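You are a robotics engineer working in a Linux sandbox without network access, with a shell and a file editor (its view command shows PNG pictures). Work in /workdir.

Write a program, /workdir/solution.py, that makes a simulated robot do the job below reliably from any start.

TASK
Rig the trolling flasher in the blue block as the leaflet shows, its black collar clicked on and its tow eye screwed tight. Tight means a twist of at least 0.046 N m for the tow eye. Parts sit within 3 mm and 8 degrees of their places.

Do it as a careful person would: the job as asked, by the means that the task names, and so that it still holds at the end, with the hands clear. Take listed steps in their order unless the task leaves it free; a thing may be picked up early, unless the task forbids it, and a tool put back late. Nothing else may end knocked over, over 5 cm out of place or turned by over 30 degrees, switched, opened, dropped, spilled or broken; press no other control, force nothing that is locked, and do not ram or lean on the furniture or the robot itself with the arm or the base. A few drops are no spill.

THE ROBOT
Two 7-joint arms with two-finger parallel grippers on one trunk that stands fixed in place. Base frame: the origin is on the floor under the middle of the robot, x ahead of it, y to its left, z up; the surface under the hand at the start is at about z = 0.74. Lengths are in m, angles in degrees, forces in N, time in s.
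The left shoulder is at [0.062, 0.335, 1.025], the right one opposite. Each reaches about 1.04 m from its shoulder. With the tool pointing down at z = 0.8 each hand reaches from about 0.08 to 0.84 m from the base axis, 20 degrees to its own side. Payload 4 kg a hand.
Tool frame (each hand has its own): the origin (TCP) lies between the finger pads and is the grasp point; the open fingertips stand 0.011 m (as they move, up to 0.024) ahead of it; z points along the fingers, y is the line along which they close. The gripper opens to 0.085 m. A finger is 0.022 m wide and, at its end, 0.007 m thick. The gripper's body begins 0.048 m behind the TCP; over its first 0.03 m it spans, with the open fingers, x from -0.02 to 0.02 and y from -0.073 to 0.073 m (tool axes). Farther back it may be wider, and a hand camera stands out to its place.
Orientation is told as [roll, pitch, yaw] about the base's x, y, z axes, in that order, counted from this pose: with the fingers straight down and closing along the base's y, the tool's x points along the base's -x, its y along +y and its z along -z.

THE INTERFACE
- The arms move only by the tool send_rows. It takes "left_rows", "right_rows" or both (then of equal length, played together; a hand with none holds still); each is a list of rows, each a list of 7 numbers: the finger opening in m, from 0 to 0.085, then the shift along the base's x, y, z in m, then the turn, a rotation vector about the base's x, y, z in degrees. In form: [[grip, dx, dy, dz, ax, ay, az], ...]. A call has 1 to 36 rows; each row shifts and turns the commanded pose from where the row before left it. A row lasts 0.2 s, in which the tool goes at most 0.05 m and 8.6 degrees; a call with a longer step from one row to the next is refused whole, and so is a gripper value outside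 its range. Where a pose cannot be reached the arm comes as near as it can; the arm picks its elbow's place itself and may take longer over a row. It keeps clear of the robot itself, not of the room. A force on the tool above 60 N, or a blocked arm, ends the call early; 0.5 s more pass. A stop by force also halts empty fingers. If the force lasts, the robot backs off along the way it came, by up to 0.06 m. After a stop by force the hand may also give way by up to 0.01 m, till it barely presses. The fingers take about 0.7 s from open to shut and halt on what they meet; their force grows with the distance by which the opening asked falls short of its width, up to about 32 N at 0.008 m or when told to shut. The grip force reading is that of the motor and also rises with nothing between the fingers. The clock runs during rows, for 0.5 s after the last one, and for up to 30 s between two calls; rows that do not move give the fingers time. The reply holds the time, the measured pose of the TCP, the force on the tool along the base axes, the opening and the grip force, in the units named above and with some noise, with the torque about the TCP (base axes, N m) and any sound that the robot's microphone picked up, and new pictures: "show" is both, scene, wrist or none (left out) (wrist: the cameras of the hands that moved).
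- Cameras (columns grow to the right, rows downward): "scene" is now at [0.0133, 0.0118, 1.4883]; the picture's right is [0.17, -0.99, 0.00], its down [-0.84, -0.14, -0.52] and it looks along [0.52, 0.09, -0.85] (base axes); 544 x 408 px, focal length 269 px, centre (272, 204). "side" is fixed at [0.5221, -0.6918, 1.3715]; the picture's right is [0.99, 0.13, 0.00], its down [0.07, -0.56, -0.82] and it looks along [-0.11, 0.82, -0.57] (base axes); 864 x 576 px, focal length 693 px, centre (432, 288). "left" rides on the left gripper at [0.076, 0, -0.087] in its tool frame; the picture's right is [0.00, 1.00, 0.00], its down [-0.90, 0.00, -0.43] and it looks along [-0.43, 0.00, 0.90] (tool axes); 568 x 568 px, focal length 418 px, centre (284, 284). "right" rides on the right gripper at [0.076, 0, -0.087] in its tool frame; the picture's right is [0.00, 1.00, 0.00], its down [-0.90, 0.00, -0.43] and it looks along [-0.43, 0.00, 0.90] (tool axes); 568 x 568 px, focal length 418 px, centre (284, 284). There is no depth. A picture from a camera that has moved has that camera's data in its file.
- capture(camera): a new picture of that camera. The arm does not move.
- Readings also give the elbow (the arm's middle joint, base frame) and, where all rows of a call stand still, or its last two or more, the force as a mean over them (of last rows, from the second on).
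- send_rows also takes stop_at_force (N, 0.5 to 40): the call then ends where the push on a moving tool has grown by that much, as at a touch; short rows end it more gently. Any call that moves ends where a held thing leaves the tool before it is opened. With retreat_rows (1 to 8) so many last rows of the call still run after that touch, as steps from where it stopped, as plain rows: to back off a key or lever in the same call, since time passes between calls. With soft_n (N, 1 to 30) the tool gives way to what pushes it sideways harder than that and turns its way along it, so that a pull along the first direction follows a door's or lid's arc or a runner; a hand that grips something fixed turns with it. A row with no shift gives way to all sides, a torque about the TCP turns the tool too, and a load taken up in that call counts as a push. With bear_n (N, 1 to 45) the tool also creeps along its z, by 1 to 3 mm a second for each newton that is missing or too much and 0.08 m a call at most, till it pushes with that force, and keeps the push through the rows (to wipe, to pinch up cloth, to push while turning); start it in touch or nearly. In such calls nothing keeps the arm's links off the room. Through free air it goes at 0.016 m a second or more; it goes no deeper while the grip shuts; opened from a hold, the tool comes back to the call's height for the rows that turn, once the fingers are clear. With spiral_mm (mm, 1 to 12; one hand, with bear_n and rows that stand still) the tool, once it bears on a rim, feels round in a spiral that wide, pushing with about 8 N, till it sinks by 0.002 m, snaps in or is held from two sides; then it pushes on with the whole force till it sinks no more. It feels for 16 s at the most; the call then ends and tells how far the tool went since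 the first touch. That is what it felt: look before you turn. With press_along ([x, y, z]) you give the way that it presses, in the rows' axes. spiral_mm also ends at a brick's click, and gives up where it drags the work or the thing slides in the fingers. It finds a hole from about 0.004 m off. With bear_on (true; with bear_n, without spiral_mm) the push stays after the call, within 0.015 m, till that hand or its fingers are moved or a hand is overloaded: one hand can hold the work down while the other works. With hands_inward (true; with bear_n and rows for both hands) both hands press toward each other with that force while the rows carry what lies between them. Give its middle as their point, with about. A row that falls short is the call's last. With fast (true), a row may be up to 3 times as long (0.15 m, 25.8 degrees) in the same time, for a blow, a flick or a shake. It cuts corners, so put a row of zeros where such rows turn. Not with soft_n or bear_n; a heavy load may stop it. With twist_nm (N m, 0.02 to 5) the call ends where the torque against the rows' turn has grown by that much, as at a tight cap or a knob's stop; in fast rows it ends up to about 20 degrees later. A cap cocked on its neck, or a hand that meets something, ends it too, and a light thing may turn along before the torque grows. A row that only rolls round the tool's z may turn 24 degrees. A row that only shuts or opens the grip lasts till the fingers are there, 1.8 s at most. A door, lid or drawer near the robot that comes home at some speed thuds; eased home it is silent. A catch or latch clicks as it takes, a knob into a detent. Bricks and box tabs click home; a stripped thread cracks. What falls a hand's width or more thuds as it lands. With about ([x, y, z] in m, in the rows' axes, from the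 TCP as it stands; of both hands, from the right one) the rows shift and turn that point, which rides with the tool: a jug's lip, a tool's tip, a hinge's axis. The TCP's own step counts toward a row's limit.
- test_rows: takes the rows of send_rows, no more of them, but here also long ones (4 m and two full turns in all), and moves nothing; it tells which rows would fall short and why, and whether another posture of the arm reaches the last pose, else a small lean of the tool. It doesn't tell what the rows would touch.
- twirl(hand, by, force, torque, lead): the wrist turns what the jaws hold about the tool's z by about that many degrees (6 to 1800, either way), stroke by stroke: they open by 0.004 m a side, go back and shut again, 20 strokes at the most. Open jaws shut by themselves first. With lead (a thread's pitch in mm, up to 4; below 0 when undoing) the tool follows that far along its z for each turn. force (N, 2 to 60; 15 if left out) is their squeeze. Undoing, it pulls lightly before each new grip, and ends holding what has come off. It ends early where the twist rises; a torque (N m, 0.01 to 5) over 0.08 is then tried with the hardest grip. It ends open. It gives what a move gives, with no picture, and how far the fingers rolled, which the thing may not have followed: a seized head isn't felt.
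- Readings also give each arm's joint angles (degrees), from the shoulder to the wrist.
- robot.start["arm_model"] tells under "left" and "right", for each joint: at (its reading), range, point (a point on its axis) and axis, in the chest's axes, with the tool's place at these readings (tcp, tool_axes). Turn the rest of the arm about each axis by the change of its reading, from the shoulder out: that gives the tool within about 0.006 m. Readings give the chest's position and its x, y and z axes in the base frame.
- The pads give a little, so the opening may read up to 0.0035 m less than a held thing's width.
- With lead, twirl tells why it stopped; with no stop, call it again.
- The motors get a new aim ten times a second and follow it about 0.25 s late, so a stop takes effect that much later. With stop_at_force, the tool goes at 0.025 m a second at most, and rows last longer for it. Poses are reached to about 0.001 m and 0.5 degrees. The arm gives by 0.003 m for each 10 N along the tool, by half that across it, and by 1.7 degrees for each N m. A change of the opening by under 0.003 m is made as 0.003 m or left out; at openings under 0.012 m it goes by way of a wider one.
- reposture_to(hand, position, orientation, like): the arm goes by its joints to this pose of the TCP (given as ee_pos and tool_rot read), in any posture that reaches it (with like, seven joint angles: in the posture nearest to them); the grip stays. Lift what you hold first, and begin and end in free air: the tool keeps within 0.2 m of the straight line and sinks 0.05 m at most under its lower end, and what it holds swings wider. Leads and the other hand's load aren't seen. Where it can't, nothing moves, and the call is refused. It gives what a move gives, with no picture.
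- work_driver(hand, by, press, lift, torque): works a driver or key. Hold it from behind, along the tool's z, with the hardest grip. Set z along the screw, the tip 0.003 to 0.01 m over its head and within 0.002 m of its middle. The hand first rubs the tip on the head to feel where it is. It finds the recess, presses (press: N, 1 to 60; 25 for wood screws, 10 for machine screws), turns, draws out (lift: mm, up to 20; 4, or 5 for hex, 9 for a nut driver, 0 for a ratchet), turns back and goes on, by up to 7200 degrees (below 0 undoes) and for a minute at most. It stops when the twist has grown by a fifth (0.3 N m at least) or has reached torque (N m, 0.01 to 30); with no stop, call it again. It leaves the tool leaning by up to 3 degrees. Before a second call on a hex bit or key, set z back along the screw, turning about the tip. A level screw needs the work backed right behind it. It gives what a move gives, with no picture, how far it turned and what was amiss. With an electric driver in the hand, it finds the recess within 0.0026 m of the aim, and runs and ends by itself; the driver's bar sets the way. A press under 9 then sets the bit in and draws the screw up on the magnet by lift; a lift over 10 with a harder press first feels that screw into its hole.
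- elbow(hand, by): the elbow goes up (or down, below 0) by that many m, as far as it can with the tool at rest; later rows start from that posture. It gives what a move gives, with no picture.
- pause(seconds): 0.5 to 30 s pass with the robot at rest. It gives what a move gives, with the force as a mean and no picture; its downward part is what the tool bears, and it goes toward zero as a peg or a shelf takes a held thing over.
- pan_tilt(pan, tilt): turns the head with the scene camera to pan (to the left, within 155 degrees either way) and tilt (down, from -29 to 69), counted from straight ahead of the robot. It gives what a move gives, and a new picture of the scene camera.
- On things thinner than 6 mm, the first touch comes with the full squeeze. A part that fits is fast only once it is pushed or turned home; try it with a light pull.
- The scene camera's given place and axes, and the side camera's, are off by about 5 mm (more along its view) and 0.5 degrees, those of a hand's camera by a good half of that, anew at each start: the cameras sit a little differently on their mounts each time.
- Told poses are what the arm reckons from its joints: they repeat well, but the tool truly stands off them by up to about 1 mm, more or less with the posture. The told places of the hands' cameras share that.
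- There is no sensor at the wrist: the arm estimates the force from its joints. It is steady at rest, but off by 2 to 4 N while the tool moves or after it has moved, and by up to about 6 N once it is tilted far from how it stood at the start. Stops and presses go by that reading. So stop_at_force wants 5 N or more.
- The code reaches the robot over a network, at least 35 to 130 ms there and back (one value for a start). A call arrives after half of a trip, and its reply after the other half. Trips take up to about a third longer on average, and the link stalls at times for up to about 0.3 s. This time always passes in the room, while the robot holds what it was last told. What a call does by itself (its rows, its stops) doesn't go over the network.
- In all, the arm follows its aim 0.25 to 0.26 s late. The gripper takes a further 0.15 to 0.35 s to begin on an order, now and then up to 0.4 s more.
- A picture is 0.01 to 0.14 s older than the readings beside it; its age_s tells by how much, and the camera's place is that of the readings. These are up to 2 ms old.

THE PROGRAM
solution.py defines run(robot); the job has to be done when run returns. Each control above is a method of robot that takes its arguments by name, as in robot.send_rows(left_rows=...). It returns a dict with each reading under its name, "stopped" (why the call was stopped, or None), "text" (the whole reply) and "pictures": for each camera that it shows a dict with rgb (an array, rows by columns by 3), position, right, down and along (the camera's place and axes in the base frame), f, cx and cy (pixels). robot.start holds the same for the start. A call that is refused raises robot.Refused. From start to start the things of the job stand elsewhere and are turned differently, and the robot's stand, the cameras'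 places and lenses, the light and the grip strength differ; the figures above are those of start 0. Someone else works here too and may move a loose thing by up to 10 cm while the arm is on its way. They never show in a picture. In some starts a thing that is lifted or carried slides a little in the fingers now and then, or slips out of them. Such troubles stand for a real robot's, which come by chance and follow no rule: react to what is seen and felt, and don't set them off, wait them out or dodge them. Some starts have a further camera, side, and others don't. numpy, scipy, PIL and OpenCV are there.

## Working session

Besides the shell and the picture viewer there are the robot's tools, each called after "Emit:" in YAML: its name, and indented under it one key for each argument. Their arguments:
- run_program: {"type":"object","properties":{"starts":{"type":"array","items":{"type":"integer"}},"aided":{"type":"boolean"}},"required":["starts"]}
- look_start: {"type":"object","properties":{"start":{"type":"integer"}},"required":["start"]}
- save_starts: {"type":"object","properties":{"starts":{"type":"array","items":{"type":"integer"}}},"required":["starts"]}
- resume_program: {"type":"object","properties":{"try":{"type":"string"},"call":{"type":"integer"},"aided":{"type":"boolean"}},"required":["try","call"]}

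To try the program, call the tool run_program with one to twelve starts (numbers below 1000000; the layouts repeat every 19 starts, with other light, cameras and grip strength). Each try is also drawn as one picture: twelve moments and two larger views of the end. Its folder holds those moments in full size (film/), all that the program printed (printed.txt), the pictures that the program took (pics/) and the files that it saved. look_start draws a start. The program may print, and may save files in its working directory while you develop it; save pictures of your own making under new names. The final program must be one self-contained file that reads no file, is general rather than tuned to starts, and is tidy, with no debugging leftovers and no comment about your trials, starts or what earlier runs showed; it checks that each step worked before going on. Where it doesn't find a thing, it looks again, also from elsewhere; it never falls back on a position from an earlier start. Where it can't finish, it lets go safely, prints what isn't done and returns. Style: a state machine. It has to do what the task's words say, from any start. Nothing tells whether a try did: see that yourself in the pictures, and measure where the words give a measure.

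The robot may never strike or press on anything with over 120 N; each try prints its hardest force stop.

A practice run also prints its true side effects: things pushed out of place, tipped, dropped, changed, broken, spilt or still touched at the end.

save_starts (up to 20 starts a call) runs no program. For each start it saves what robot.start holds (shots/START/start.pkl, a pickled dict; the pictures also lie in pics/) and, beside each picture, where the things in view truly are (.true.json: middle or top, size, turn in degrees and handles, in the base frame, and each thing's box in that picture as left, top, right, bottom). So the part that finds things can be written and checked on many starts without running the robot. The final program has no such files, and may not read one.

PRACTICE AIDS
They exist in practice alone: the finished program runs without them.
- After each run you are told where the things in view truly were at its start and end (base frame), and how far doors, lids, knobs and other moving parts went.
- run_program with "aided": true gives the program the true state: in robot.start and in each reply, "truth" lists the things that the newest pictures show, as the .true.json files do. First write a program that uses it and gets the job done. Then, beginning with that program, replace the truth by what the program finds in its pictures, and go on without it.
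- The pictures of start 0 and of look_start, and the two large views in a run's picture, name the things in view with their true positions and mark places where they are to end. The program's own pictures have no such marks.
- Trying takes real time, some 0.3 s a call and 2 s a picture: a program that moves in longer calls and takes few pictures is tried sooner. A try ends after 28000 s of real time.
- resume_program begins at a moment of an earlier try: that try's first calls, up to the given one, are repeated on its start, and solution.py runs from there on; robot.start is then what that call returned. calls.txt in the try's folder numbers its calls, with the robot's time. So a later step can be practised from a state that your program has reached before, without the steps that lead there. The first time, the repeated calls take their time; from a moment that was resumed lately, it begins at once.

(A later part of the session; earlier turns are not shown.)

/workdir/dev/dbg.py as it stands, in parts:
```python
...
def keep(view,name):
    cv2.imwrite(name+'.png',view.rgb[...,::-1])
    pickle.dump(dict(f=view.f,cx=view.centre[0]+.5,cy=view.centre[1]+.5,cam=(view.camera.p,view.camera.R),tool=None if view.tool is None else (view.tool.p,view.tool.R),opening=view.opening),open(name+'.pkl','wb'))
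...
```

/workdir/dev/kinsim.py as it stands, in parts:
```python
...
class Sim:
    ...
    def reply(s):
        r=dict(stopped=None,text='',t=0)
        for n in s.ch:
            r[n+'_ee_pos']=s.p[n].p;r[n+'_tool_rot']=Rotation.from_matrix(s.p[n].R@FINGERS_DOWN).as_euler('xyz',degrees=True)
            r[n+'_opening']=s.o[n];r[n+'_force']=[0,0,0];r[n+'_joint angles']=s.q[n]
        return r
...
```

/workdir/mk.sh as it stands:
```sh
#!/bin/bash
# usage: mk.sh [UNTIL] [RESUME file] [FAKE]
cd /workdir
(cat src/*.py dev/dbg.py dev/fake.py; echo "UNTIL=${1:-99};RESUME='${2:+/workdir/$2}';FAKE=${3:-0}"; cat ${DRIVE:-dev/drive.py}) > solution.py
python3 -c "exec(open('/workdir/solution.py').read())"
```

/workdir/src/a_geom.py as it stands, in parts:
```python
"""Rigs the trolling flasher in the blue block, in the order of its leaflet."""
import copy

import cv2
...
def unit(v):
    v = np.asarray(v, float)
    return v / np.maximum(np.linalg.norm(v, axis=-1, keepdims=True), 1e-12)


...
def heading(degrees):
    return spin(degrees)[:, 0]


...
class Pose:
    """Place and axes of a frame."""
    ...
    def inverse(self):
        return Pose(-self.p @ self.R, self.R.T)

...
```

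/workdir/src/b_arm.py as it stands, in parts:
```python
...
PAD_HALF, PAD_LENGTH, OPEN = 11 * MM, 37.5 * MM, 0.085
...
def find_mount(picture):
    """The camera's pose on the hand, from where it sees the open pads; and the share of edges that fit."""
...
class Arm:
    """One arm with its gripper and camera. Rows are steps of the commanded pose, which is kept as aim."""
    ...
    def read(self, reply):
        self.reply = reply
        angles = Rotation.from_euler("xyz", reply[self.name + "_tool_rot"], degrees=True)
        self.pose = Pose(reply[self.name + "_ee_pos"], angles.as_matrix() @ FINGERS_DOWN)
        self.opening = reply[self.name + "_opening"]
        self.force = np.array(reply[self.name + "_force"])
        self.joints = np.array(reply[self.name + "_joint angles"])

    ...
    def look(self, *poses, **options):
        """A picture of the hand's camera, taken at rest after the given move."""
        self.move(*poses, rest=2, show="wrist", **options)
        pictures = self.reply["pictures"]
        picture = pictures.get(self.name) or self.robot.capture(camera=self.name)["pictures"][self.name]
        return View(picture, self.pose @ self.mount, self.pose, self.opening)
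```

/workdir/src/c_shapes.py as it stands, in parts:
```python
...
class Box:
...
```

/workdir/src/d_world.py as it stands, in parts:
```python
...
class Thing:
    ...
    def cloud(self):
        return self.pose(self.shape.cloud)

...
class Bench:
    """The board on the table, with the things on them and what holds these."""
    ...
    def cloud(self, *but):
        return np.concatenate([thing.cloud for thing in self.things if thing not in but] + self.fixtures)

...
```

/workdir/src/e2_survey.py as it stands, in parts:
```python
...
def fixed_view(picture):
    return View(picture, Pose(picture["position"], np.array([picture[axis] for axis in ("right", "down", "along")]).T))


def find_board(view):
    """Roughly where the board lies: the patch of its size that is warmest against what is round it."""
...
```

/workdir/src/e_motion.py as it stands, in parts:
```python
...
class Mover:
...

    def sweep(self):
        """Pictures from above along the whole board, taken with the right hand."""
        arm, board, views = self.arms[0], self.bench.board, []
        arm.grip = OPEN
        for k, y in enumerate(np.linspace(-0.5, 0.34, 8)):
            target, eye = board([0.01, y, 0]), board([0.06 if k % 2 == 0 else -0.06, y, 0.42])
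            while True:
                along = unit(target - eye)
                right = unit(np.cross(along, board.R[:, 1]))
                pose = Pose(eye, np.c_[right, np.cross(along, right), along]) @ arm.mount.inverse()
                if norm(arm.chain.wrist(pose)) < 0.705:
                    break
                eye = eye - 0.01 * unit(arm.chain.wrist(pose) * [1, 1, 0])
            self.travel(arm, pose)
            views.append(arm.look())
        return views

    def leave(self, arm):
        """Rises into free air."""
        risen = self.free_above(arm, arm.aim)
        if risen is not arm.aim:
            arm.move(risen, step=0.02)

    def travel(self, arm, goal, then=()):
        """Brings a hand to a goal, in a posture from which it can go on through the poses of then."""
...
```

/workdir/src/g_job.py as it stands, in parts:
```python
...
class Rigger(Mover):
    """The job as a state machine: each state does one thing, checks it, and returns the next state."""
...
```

```bash
cd /workdir && for f in dev/collect.py dev/dbg.py dev/drive.py dev/env.py dev/fake.py dev/kinsim.py dev/show.py dev/mont.py; do echo "## $f"; cat $f; done
```

```text
## dev/collect.py
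def run(robot):
    import time
    robot=Counted(robot);job=Rigger(robot)
    job.bench=b=Bench(find_board(fixed_view(robot.start['pictures']['scene'])),[.15,.38])
    b.fixtures.append(b.board(Box((-150,-380,180),(150,380,181)).cloud()[::7]))
    for a in job.arms: a.mount,q=find_mount(robot.start['pictures'][a.name]);print(a.name,q)
    T={}
    look=Arm.look
    def look2(s,*a,**k):
        v=look(s,*a,**k)
        for t in s.reply.get('truth',[]): T[(t['name'],tuple(t['centre']))]=t
        return v
    Arm.look=look2
    for i,v in enumerate(job.sweep()): keep(v,'s%d'%i)
    pickle.dump((b.board.p,b.board.R,list(T.values())),open('survey.pkl','wb'))
    print('t',job.arms[0].reply['t'])
## dev/dbg.py


# ---- development helpers
import pickle, os
def keep(view,name):
    cv2.imwrite(name+'.png',view.rgb[...,::-1])
    pickle.dump(dict(f=view.f,cx=view.centre[0]+.5,cy=view.centre[1]+.5,cam=(view.camera.p,view.camera.R),tool=None if view.tool is None else (view.tool.p,view.tool.R),opening=view.opening),open(name+'.pkl','wb'))
def loadv(name):
    name=name[:-4] if name[-4:] in('.png','.pkl') else name
    d=pickle.load(open(name+'.pkl','rb'));d['rgb']=cv2.imread(name+'.png')[...,::-1].copy()
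    return View(d,Pose(*d['cam']),d['tool'] and Pose(*d['tool']),d['opening'])
def log(a,tag='',tgt=None):
    r=a.reply;n=a.name
    print(tag,n[0],'t',r['t'],r[n+'_ee_pos'],np.round(hand_angles(a.pose.R),1),'F',r[n+'_force'],'o',r[n+'_opening'],r[n+'_finger_force'],'q',np.round(a.joints).astype(int).tolist(),'' if tgt is None else np.round((a.pose.p-tgt.p)*1000,2),(r['stopped'] or '')[:58],extra(r))
def extra(r):
    return ' | '.join(l for l in r['text'].splitlines() if not l.startswith(('t:','left_','right_','chest','head pan')))
def truth(robot,cams=('side','scene')):
    T={}
    for c in cams[:1]:
        for t in robot.capture(camera=c).get('truth',[]): T.setdefault(t['name'],[]).append((t['centre'],t['yaw'],t['tilt']))
    return T
np.set_printoptions(precision=4,suppress=True,linewidth=160)
_n=[0]
def note(tag,thing,prior,share,views):
    _n[0]+=1;k=thing.kind;h=UP*k.hold
    d='' if prior is None else 'd %s rot %s'%(np.round((thing.pose(h)-prior(h))/MM,1),np.round(np.degrees(rotvec(thing.pose.R@prior.R.T)),1))
    print('#%03d'%_n[0],tag,k.name,np.round(thing.pose(h),4),'lean %.1f yaw %.1f'%(lean(thing.pose.axis),thing.pose.yaw),d,'share %.2f'%share)
    for i,v in enumerate(views):
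        name='v%03d%s_%s_%s'%(_n[0],'abcdef'[i],tag.replace(' ',''),k.name.replace(' ',''))
        keep(v,name);pickle.dump((k.name,thing.pose.p,thing.pose.R,None if prior is None else (prior.p,prior.R)),open(name+'.fit','wb'))
def log(a,tag='',tgt=None):
    r=a.reply;n=a.name
    print('   ',tag,n[0],'t',r['t'],np.round(a.pose.p,4),np.round(hand_angles(a.pose.R)).astype(int),'F',r[n+'_force'],'o',r[n+'_opening'],'elb %.2f'%r[n+'_elbow'][2],'' if tgt is None else np.round((a.pose.p-tgt.p)*1000,1),(r['stopped'] or '')[:58],extra(r))
def extra(r):
    return ' | '.join(l for l in r['text'].splitlines() if not l.startswith(('t:','left_','right_','chest','head pan','stopped','hardest')) and 'joints allow' not in l)
class Counted:
    def __init__(s,robot,n=0): s._r=robot;s.n=n;s.start=robot.start;s.Refused=robot.Refused
    def __getattr__(s,k):
        f=getattr(s._r,k)
        def g(**kw):
            try: r=f(**kw)
            except s.Refused as e:
                print('    [REFUSED %s]'%k,str(e)[:300],{a:np.round(b,2).tolist() if isinstance(b,list) else b for a,b in kw.items() if 'rows' not in a});raise
            s.n+=1
            if k in('reposture_to','elbow'): print('    [%s %s]'%(k,kw['hand']),np.round(r[kw['hand']+'_joint angles']).tolist())
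            if k in('send_rows','reposture_to','elbow','twirl'):
                pickle.dump((s.n,k,kw,{a:b for a,b in r.items() if a not in('pictures','truth')}),open('moves.log','ab'))
                if r['stopped'] and 'as much as was asked' not in r['stopped']: print('    [STOP %d]'%s.n,r['stopped'][:200],r['left_elbow'],r['right_elbow'])
            if k=='test_rows' and 'would fall short' in r['text']: print('    [test]',r['text'][:200])
            return r
        return g
def _flat(o):
    return o
import io
class _P(pickle.Pickler):
    def persistent_id(s,o):
        if isinstance(o,Counted): return ('robot',)
        if isinstance(o,Kind) and o.name in KINDS: return ('kind',o.name)
        if isinstance(o,Shape):
            for k,v in globals().items():
                if v is o: return ('g',k)
        if isinstance(o,type) and globals().get(o.__name__) is o: return ('g',o.__name__)
def save_state(job,state):
    job._state=state.__name__;job._n=_n[0]
    _P(open('ck_%04d.st'%job.robot.n,'wb')).dump(job)
    print('== ck',job.robot.n,state.__name__,len(job.rig),job.part and job.part.kind.name)
def load_state(path,robot):
    class U(pickle.Unpickler):
        def persistent_load(s,i): return robot if i[0]=='robot' else KINDS[i[1]] if i[0]=='kind' else globals()[i[1]]
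    job=U(open(path,'rb')).load();_n[0]=job._n
    return job,getattr(job,job._state)
## dev/drive.py

def run(robot):
    robot=Counted(robot)
    if RESUME:
        robot.n=int(RESUME[-7:-3]);job,state=load_state(RESUME,robot)
    else:
        job=Rigger(robot);job.bench=fake_bench(FAKE)
        for a in job.arms: a.mount,q=find_mount(robot.start['pictures'][a.name])
        job.block=[t for t in job.bench.things if t.kind.name=='block'][0]
        state=job.next_part
    try:
        while state and len(job.rig)<UNTIL:
            state=state()
            if state: save_state(job,state)
    except Trouble as e:
        print('TROUBLE',e)
## dev/env.py
import sys,glob
sys.path.insert(0,'/workdir/dev')
for _f in sorted(glob.glob('/workdir/src/*.py')): exec(compile(open(_f).read(),_f,'exec'))
exec(open('/workdir/dev/dbg.py').read())
from mont import mont
def section(v,c,half=22,z0=-3,z1=25,s=14,normal=None):
    """picture on the upright plane through c that faces the camera; c=(x,y,zbase)"""
    c=np.array(c,float);d=unit((c-v.camera.p)*[1,1,0]) if normal is None else normal;e=np.cross(d,UP)
    X,Z=np.meshgrid(np.arange(-half*s,half*s+1)/s,np.arange(z1*s,z0*s-1,-1)/s)
    im=cv2.remap(v.rgb,*v.project(c+X[...,None]*MM*e+Z[...,None]*MM*UP).astype(np.float32).transpose(2,0,1),cv2.INTER_CUBIC)
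    im=(255*(im/255.)**0.75).astype(np.uint8).copy()
    for x in range(-half//5*5+5,half+1,5):
        for z in range(0,z1+1,5): cv2.circle(im,(int((x+half)*s),int((z1-z)*s)),1,(0,255,255) if x and z else (255,0,255),-1)
    return im
def plan_view(v,c,half=22,s=10):
    c=np.array(c,float);X,Y=np.meshgrid(np.arange(-half*s,half*s+1)/s,np.arange(half*s,-half*s-1,-1)/s)
    im=cv2.remap(v.rgb,*v.project(c+np.dstack([X,Y,0*X])*MM).astype(np.float32).transpose(2,0,1),cv2.INTER_CUBIC)
    im=(255*(im/255.)**0.75).astype(np.uint8).copy()
    for x in range(-half//5*5+5,half+1,5):
        for z in range(-half//5*5+5,half+1,5): cv2.circle(im,(int((x+half)*s),int((half-z)*s)),1,(0,255,255) if x and z else (255,0,255),-1)
    return im
def overlay(v,shape,pose,half=None,s=3,more=()):
    c=v.project(pose(shape.middle));half=half or int(shape.radius*v.f/v.camera.local(pose(shape.middle))[2]*1.25)+6
    s=s if s>20 else s*2*half;k=s/(2*half)
    M=np.array([[k,0,(half-c[0])*k],[0,k,(half-c[1])*k]]);im=cv2.warpAffine(v.rgb,M,(int(s),int(s)),flags=cv2.INTER_CUBIC)
    for sh,po in ((shape,pose),*more):
        for u in seen_edges(sh,po,v)[1]: cv2.circle(im,tuple(np.round((M@np.r_[u,1])*16).astype(int)),20,(0,255,255),-1,cv2.LINE_AA,4)
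    return im
## dev/fake.py

def fake_bench(N):
    import json
    T={}
    for c in ('side','scene','left','right'):
        f='/workdir/shots/%d/pics/000_%s.true.json'%(N,c)
        if os.path.exists(f):
            for t in json.load(open(f))['things']: T[(t['name'],tuple(t['centre']))]=t
    T=list(T.values())
    S=np.array([t['centre'] for t in T if t['name']=='flasher shaft'][0]);S[2]=BOARD_Z
    b=Bench(Pose(S+[0.035,-0.014,0]),[0.15,0.38])
    names={'green rig bead':'green bead','red rig bead':'red bead','rotor leaf':'leaf','flasher shaft':'shaft'}
    for t in T:
        k=KINDS[names.get(t['name'],t['name'])];R=spin(t['yaw'])
        if k.name=='shaft': R=np.array([[0,0,1],[-1,0,0],[0,-1,0.]]).T
        elif t['tilt']>5: R=R@turn([np.radians(t['tilt']),0,0])
        b.things.append(Thing(k,Pose(np.array(t['centre'])-R@k.shape.middle,R)))
    b.things.append(Thing(KINDS['block'],Pose(S+[0.076,-0.014,0],spin(90))))
    if N==0:
        b.things.append(Thing(KINDS['collar'],Pose([0.361,0.366,0.758])))
        R=spin(155)@turn([0,np.pi/2,0])@spin(90)
        b.things.append(Thing(KINDS['tow eye'],EYE.resting(R,np.array([0.603,-0.163,0]),BOARD_Z)))
    else:
        rng=np.random.default_rng(N)
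        for nm in ('collar','tow eye'):
            while 1:
                p=b.board(np.r_[rng.uniform(-1,1,2)*(b.half-.02),0])
                if norm(b.cloud()[:,:2]-p[:2]).min()>.04: break
            R=np.eye(3) if nm=='collar' else spin(rng.uniform(0,360))@turn([0,np.pi/2,0])
            b.things.append(Thing(KINDS[nm],KINDS[nm].shape.resting(R,p,BOARD_Z)))
    b.fixtures.append(S+[0.235,0,0]+Sheet([(-120,0),(120,0),(120,260),(-120,260)],Pose()).cloud()@(spin(-90)@turn([np.radians(68),0,0])).T)
    for y in (0.021,-0.049): b.fixtures.append(S+[0,y,0]+Box((-12,-7,0),(12,7,20)).cloud())
    b.fixtures.append(S+[0.111,0,0]+Box((-16,-350,0),(16,-183,22)).cloud())
    return b
## dev/kinsim.py
"""offline kinematic test of the planner: kinsim.py layouts..."""
exec(open('/workdir/dev/env.py').read());exec(open('/workdir/dev/fake.py').read())
import time
class Sim:
    class Refused(Exception): pass
    def __init__(s,N):
        s.start=pickle.load(open('/workdir/shots/%d/start.pkl'%N,'rb'));s.ch={n:Chain(s.start,n) for n in('left','right')}
        s.q={n:np.array(s.start[n+'_joint angles']) for n in s.ch};s.p={n:s.ch[n].forward(s.q[n])[0] for n in s.ch};s.o={n:.085 for n in s.ch};s.hops=0
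    def reply(s):
        r=dict(stopped=None,text='',t=0)
        for n in s.ch:
            r[n+'_ee_pos']=s.p[n].p;r[n+'_tool_rot']=Rotation.from_matrix(s.p[n].R@FINGERS_DOWN).as_euler('xyz',degrees=True)
            r[n+'_opening']=s.o[n];r[n+'_force']=[0,0,0];r[n+'_joint angles']=s.q[n]
        return r
    def send_rows(s,**kw):
        for n in s.ch:
            for row in kw.get(n+'_rows',[]):
                g=s.p[n].nudged(np.r_[row[1:4],np.radians(row[4:])])
                for p in spread([s.p[n],g])[1:]:
                    q=s.ch[n].solve(s.q[n],p,12)
                    if q is None or np.any(abs(q)>s.ch[n].limits[:,1]): print('   !! row fails',n,s.q[n].round(),p.p);raise Trouble('row')
                    s.q[n]=q
                s.p[n]=g;s.o[n]=row[0] if row[0]>0 else s.job.grasp.width
        return s.reply()
    def reposture_to(s,hand,position,orientation,like):
        p=Pose(position,Rotation.from_euler('xyz',orientation,degrees=True).as_matrix()@FINGERS_DOWN)
        q=s.ch[hand].solve(np.array(like),p,20);s.hops+=1
        z=min(s.ch[hand].forward(e)[0].p[2] for e in np.linspace(s.q[hand],q,9))
        if z<min(p.p[2],s.p[hand].p[2])-.05: print('   !! sinks');raise s.Refused()
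        s.q[hand]=q;s.p[hand]=p;return s.reply()
class V:
    def in_hand(s): return s
def _look(self,*poses,**kw): self.move(*poses,rest=1,**kw);return V()
Arm.look=_look
fit=lambda shape,pose,*a,**k:(pose,1.0)
best_move=lambda shape,pose,*a,**k:pose
note=lambda *a:None
LOG=[]
def log(a,tag='',tgt=None):
    if tag in('shut','seat','in','set down','on tip') or tag.startswith('turned'):
        az,t=hand_angles(a.pose.R);LOG.append('%s %s(%d,%d)'%(tag,a.name[0],az,t))
for N in map(int,sys.argv[1:]):
    t0=time.time();r=Sim(N);job=r.job=Rigger(r);job.bench=fake_bench(N);job.block=[t for t in job.bench.things if t.kind.name=='block'][0]
    state=job.next_part;LOG.clear();n=0
    try:
        while state and n<120:
            if state==job.next_part and len(job.rig)<18: LOG.append('| '+ORDER[len(job.rig)][:7]+':')
            state=state();n+=1
    except Trouble as e: LOG.append('\n  TROUBLE %s in %s'%(e,state.__name__))
    print(N,'%.0fs hops %d'%(time.time()-t0,r.hops),' '.join(LOG).replace('shut ','').replace('seat ','>'),flush=True)
## dev/show.py
"""show.py RUN glob... : overlays of noted fits"""
exec(open('/workdir/dev/env.py').read())
import argparse
a=argparse.ArgumentParser();a.add_argument('run');a.add_argument('pats',nargs='+');a.add_argument('-c',type=int,default=6);a.add_argument('-s',type=int,default=300);a.add_argument('-f',action='store_true');a.add_argument('-z',type=float,default=1)
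a=a.parse_args();d=glob.glob('/workdir/runs/%s_*'%a.run.zfill(3))[0]
fs=[f for p in a.pats for f in sorted(glob.glob(d+'/v*%s*.fit'%p))];ims=[]
for f in fs:
    n,p,R,_=pickle.load(open(f,'rb'));v=loadv(f[:-4]);P=Pose(p,R)
    if '_held_' in f: v=v.in_hand()
    sh=Shape(Rod(150,222.5)) if n=='rod' else KINDS[n].shape
    if a.f:
        im=v.rgb.copy()
        for u in seen_edges(sh,P,v)[1]: cv2.circle(im,tuple(np.round(u*16).astype(int)),10,(0,255,255),-1,cv2.LINE_AA,4)
        im=cv2.resize(im,(a.s,a.s),interpolation=cv2.INTER_AREA)
    else:
        if n=='rod': sh.middle=UP*.21;sh.radius=.02
        im=overlay(v,sh,P,s=a.s,half=int(a.z*(min(260,sh.radius*v.f/v.camera.local(P(sh.middle))[2]*1.25)+8)))
    cv2.putText(im,os.path.basename(f)[1:-4],(2,12),0,.42,(255,255,0),1,cv2.LINE_AA);ims.append(im)
mont(ims,'/tmp/m.png',a.c)
## dev/mont.py
import sys
from PIL import Image, ImageDraw
def mont(files,out,cols=4,crop=None,scale=1.0,label=True):
    ims=[]
    for f in files:
        im=Image.open(f).convert('RGB') if isinstance(f,str) else (Image.fromarray(f) if not isinstance(f,Image.Image) else f)
        if crop: im=im.crop(crop)
        if scale!=1: im=im.resize((int(im.width*scale),int(im.height*scale)),Image.LANCZOS)
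        if label and isinstance(f,str): ImageDraw.Draw(im).text((3,3),f.split('/')[-1][:-4],fill=(255,255,0))
        ims.append(im)
    w=max(i.width for i in ims);h=max(i.height for i in ims);cols=min(cols,len(ims))
    W=Image.new('RGB',(w*cols,h*((len(ims)+cols-1)//cols)))
    for i,im in enumerate(ims): W.paste(im,((i%cols)*w,(i//cols)*h))
    W.save(out)
if __name__=='__main__':
    import argparse
    a=argparse.ArgumentParser();a.add_argument('files',nargs='+');a.add_argument('-o',default='/tmp/m.png');a.add_argument('-c',type=int,default=4);a.add_argument('--crop');a.add_argument('-s',type=float,default=1)
    a=a.parse_args();mont(a.files,a.o,a.c,tuple(map(int,a.crop.split(','))) if a.crop else None,a.s)
```

```bash
cd /workdir && python3 dev/mont.py runs/016_start0/s?.png -c 4 -s 0.8 && cat runs/016_start3/printed.txt | tail -20
```

```text
right 1.0
left 1.0
    [reposture_to left] [-11.0, 0.0, -11.0, 52.0, 0.0, 95.0, -0.0]
Traceback (most recent call last):
  File "solution.py", line 1645, in run
    for i,v in enumerate(job.sweep()): keep(v,'s%d'%i)
                         ~~~~~~~~~^^
  File "solution.py", line 1046, in sweep
    self.travel(arm, pose)
    ~~~~~~~~~~~^^^^^^^^^^^
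  File "solution.py", line 1071, in travel
    raise Trouble("the %s arm finds no way" % arm.name)
<run_path>.Trouble: the right arm finds no way
```

View /tmp/m.png

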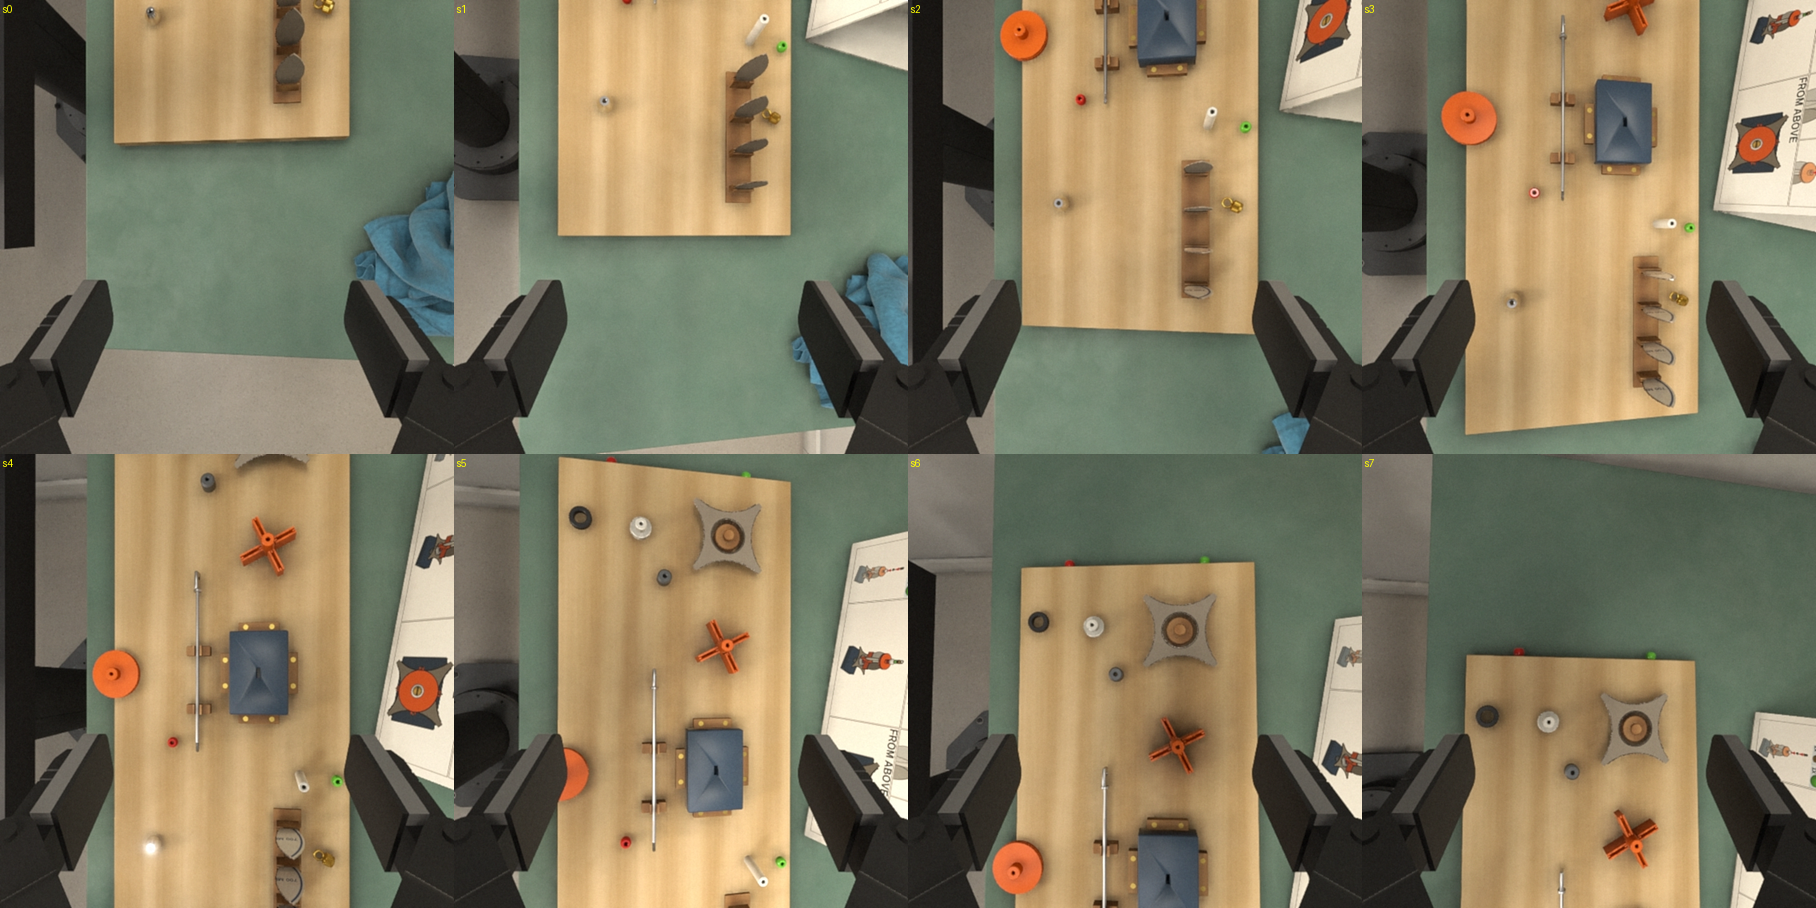

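```bash
cd /workdir && python3 - <<'E'
import re
s=open('src/e_motion.py').read()
a=s.index('    def sweep(self):');b=s.index('    def leave(self, arm):')
s=s[:a]+'''    def sweep(self, height=0.4):
        """Pictures from above along the whole board, each half taken with the hand on its side."""
        board, views = self.bench.board, []
        for k, y in enumerate(np.linspace(0.41, -0.41, 7)):
            arm = self.arms[int(y > 0.01)]
            eye = board([0.07 if k % 2 else -0.07, y, height])
            along = unit(board([0, 0.8 * y, 0]) - eye)
            right = unit(np.cross(along, board.R[:, 0]))
            arm.grip = OPEN
            try:
                self.travel(arm, Pose(eye, np.c_[right, np.cross(along, right), along]) @ arm.mount.inverse())
            except Trouble:
                continue
            views.append(arm.look())
        return views

'''+s[b:]
open('src/e_motion.py','w').write(s)
k=open('dev/kinsim.py').read()
a=k.index('for N in map(int')
open('dev/kinlib.py','w').write(k[:a])
open('dev/kinsim.py','w').write("exec(open('/workdir/dev/kinlib.py').read())\n"+k[a:])
E
cat > /tmp/t.py <<'E'
exec(open('/workdir/dev/kinlib.py').read())
for N in range(19):
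    t0=time.time();r=Sim(N);job=r.job=Rigger(r)
    job.bench=b=Bench(find_board(fixed_view(r.start['pictures']['scene'])),[.15,.38])
    b.fixtures.append(b.board(Box((-150,-380,180),(150,380,181)).cloud()[::7]))
    v=job.sweep();print(N,len(v),r.hops,round(time.time()-t0,1),np.round(r.start['left_ee_pos'],2),np.round(r.start['right_ee_pos'],2),b.board.p,round(b.board.yaw))
E
python3 /tmp/t.py
```

```text
0 7 6 0.3 [0.46 0.44 1.06] [ 0.38 -0.03  1.08] [0.475 0.07  0.758] 0
1 7 5 0.3 [0.41 0.21 1.09] [ 0.43 -0.15  1.07] [0.48  0.01  0.758] 0
2 7 4 0.2 [0.5  0.21 1.01] [ 0.41 -0.2   1.08] [ 0.485 -0.03   0.758] 0
3 7 4 0.3 [0.47 0.28 1.09] [ 0.43 -0.17  1.06] [ 0.485 -0.1    0.758] 0
4 4 6 0.3 [0.44 0.13 1.1 ] [ 0.44 -0.32  1.06] [ 0.385 -0.09   0.758] 0
5 6 6 0.3 [0.47 0.27 1.05] [ 0.43 -0.17  1.09] [0.435 0.06  0.758] 0
6 6 5 0.3 [0.53 0.1  1.01] [ 0.45 -0.3   1.1 ] [ 0.43  -0.03   0.758] 0
7 5 5 0.3 [0.48 0.44 1.08] [ 0.38 -0.01  1.07] [0.375 0.    0.758] 0
8 4 5 0.3 [0.37 0.04 1.04] [ 0.46 -0.43  1.03] [ 0.38  -0.08   0.758] 0
9 7 4 0.2 [0.45 0.08 1.09] [ 0.54 -0.32  1.  ] [ 0.52  -0.03   0.758] 0
10 7 5 0.3 [0.45 0.31 1.07] [ 0.38 -0.03  1.03] [0.485 0.06  0.758] 0
11 7 4 0.2 [0.45 0.11 1.04] [ 0.47 -0.41  1.05] [ 0.485 -0.085  0.758] 0
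12 6 6 0.3 [0.42 0.34 1.08] [0.38 0.   1.03] [0.435 0.06  0.758] 0
13 5 7 0.3 [0.48 0.26 1.04] [ 0.43 -0.16  1.08] [ 0.38  -0.04   0.758] 0
14 4 5 0.3 [0.51 0.19 1.01] [ 0.42 -0.2   1.08] [ 0.385 -0.08   0.758] 0
15 7 4 0.3 [0.53 0.12 1.02] [ 0.39 -0.24  1.11] [ 0.535 -0.09   0.758] 0
16 5 7 0.3 [0.5  0.22 1.03] [ 0.43 -0.17  1.1 ] [ 0.38  -0.04   0.758] 0
17 7 6 0.3 [0.46 0.28 1.11] [ 0.42 -0.18  1.1 ] [0.44  0.005 0.758] 0
18 6 6 0.3 [0.48 0.37 1.01] [ 0.46 -0.05  1.01] [0.43  0.055 0.758] 0
```

```bash
cd /workdir && python3 - <<'E'
s=open('src/e_motion.py').read()
a=s.index('    def sweep(self, height=0.4):');b=s.index('    def leave(self, arm):')
s=s[:a]+'''    def look_down(self, arm, eye, target):
        """A picture taken from eye, or from a little farther out, toward a target; None if the arm can't get there."""
        arm.grip = OPEN
        for ahead, az in itertools.product((0, 0.04, 0.08), (0, 40, -40)):
            place = eye + [ahead, 0, 0]
            along = unit(target - place)
            right = unit(np.cross(along, heading(az)))
            with contextlib.suppress(Trouble):
                self.travel(arm, Pose(place, np.c_[right, np.cross(along, right), along]) @ arm.mount.inverse())
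                return arm.look()
        return None

    def sweep(self):
        """Pictures from above along the whole board, each half taken with the hand on its side."""
        board = self.bench.board
        views = [self.look_down(self.arms[int(y > 0.01)], board([0.08 if k % 2 == 0 else -0.05, y, 0.4]), board([0, 0.8 * y, 0]))
                 for k, y in enumerate(np.linspace(0.41, -0.41, 7))]
        return [view for view in views if view]

'''+s[b:]
open('src/e_motion.py','w').write(s)
s=open('src/a_geom.py').read()
s=s.replace("import copy\n","import contextlib\nimport copy\nimport itertools\n")
open('src/a_geom.py','w').write(s)
E
python3 /tmp/t.py
```

```text
0 7 5 0.3 [0.46 0.44 1.06] [ 0.38 -0.03  1.08] [0.475 0.07  0.758] 0
1 7 4 0.2 [0.41 0.21 1.09] [ 0.43 -0.15  1.07] [0.48  0.01  0.758] 0
2 7 4 0.2 [0.5  0.21 1.01] [ 0.41 -0.2   1.08] [ 0.485 -0.03   0.758] 0
3 7 4 0.2 [0.47 0.28 1.09] [ 0.43 -0.17  1.06] [ 0.485 -0.1    0.758] 0
4 7 7 0.3 [0.44 0.13 1.1 ] [ 0.44 -0.32  1.06] [ 0.385 -0.09   0.758] 0
5 7 7 0.3 [0.47 0.27 1.05] [ 0.43 -0.17  1.09] [0.435 0.06  0.758] 0
6 7 7 0.3 [0.53 0.1  1.01] [ 0.45 -0.3   1.1 ] [ 0.43  -0.03   0.758] 0
7 7 10 0.4 [0.48 0.44 1.08] [ 0.38 -0.01  1.07] [0.375 0.    0.758] 0
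8 7 8 0.3 [0.37 0.04 1.04] [ 0.46 -0.43  1.03] [ 0.38  -0.08   0.758] 0
9 7 4 0.2 [0.45 0.08 1.09] [ 0.54 -0.32  1.  ] [ 0.52  -0.03   0.758] 0
10 7 5 0.2 [0.45 0.31 1.07] [ 0.38 -0.03  1.03] [0.485 0.06  0.758] 0
11 7 4 0.2 [0.45 0.11 1.04] [ 0.47 -0.41  1.05] [ 0.485 -0.085  0.758] 0
12 7 6 0.3 [0.42 0.34 1.08] [0.38 0.   1.03] [0.435 0.06  0.758] 0
13 7 9 0.3 [0.48 0.26 1.04] [ 0.43 -0.16  1.08] [ 0.38  -0.04   0.758] 0
14 7 7 0.3 [0.51 0.19 1.01] [ 0.42 -0.2   1.08] [ 0.385 -0.08   0.758] 0
15 7 4 0.2 [0.53 0.12 1.02] [ 0.39 -0.24  1.11] [ 0.535 -0.09   0.758] 0
16 7 9 0.3 [0.5  0.22 1.03] [ 0.43 -0.17  1.1 ] [ 0.38  -0.04   0.758] 0
17 7 6 0.3 [0.46 0.28 1.11] [ 0.42 -0.18  1.1 ] [0.44  0.005 0.758] 0
18 7 7 0.3 [0.48 0.37 1.01] [ 0.46 -0.05  1.01] [0.43  0.055 0.758] 0
```

```bash
cd /workdir && cat > dev/collect.py <<'E'
def run(robot):
    job=Rigger(robot)
    scene=fixed_view(robot.start['pictures']['scene']);keep(scene,'scene')
    job.bench=b=Bench(find_board(scene),[.15,.38])
    b.fixtures.append(b.board(Box((-150,-380,180),(150,380,181)).cloud()[::7]))
    for a in job.arms: a.mount,q=find_mount(robot.start['pictures'][a.name])
    T={};names=[]
    look=Arm.look
    def look2(s,*a,**k):
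        v=look(s,*a,**k);names.append(s.name)
        for t in s.reply.get('truth',[]): T[(t['name'],tuple(t['centre']))]=t
        return v
    Arm.look=look2
    for i,v in enumerate(job.sweep()): keep(v,'s%d'%i)
    pickle.dump((b.board.p,b.board.R,list(T.values()),names),open('survey.pkl','wb'))
    print('t',job.arms[0].reply['t'],len(names))
E
DRIVE=dev/collect.py ./mk.sh
```

```text
(no output)
```

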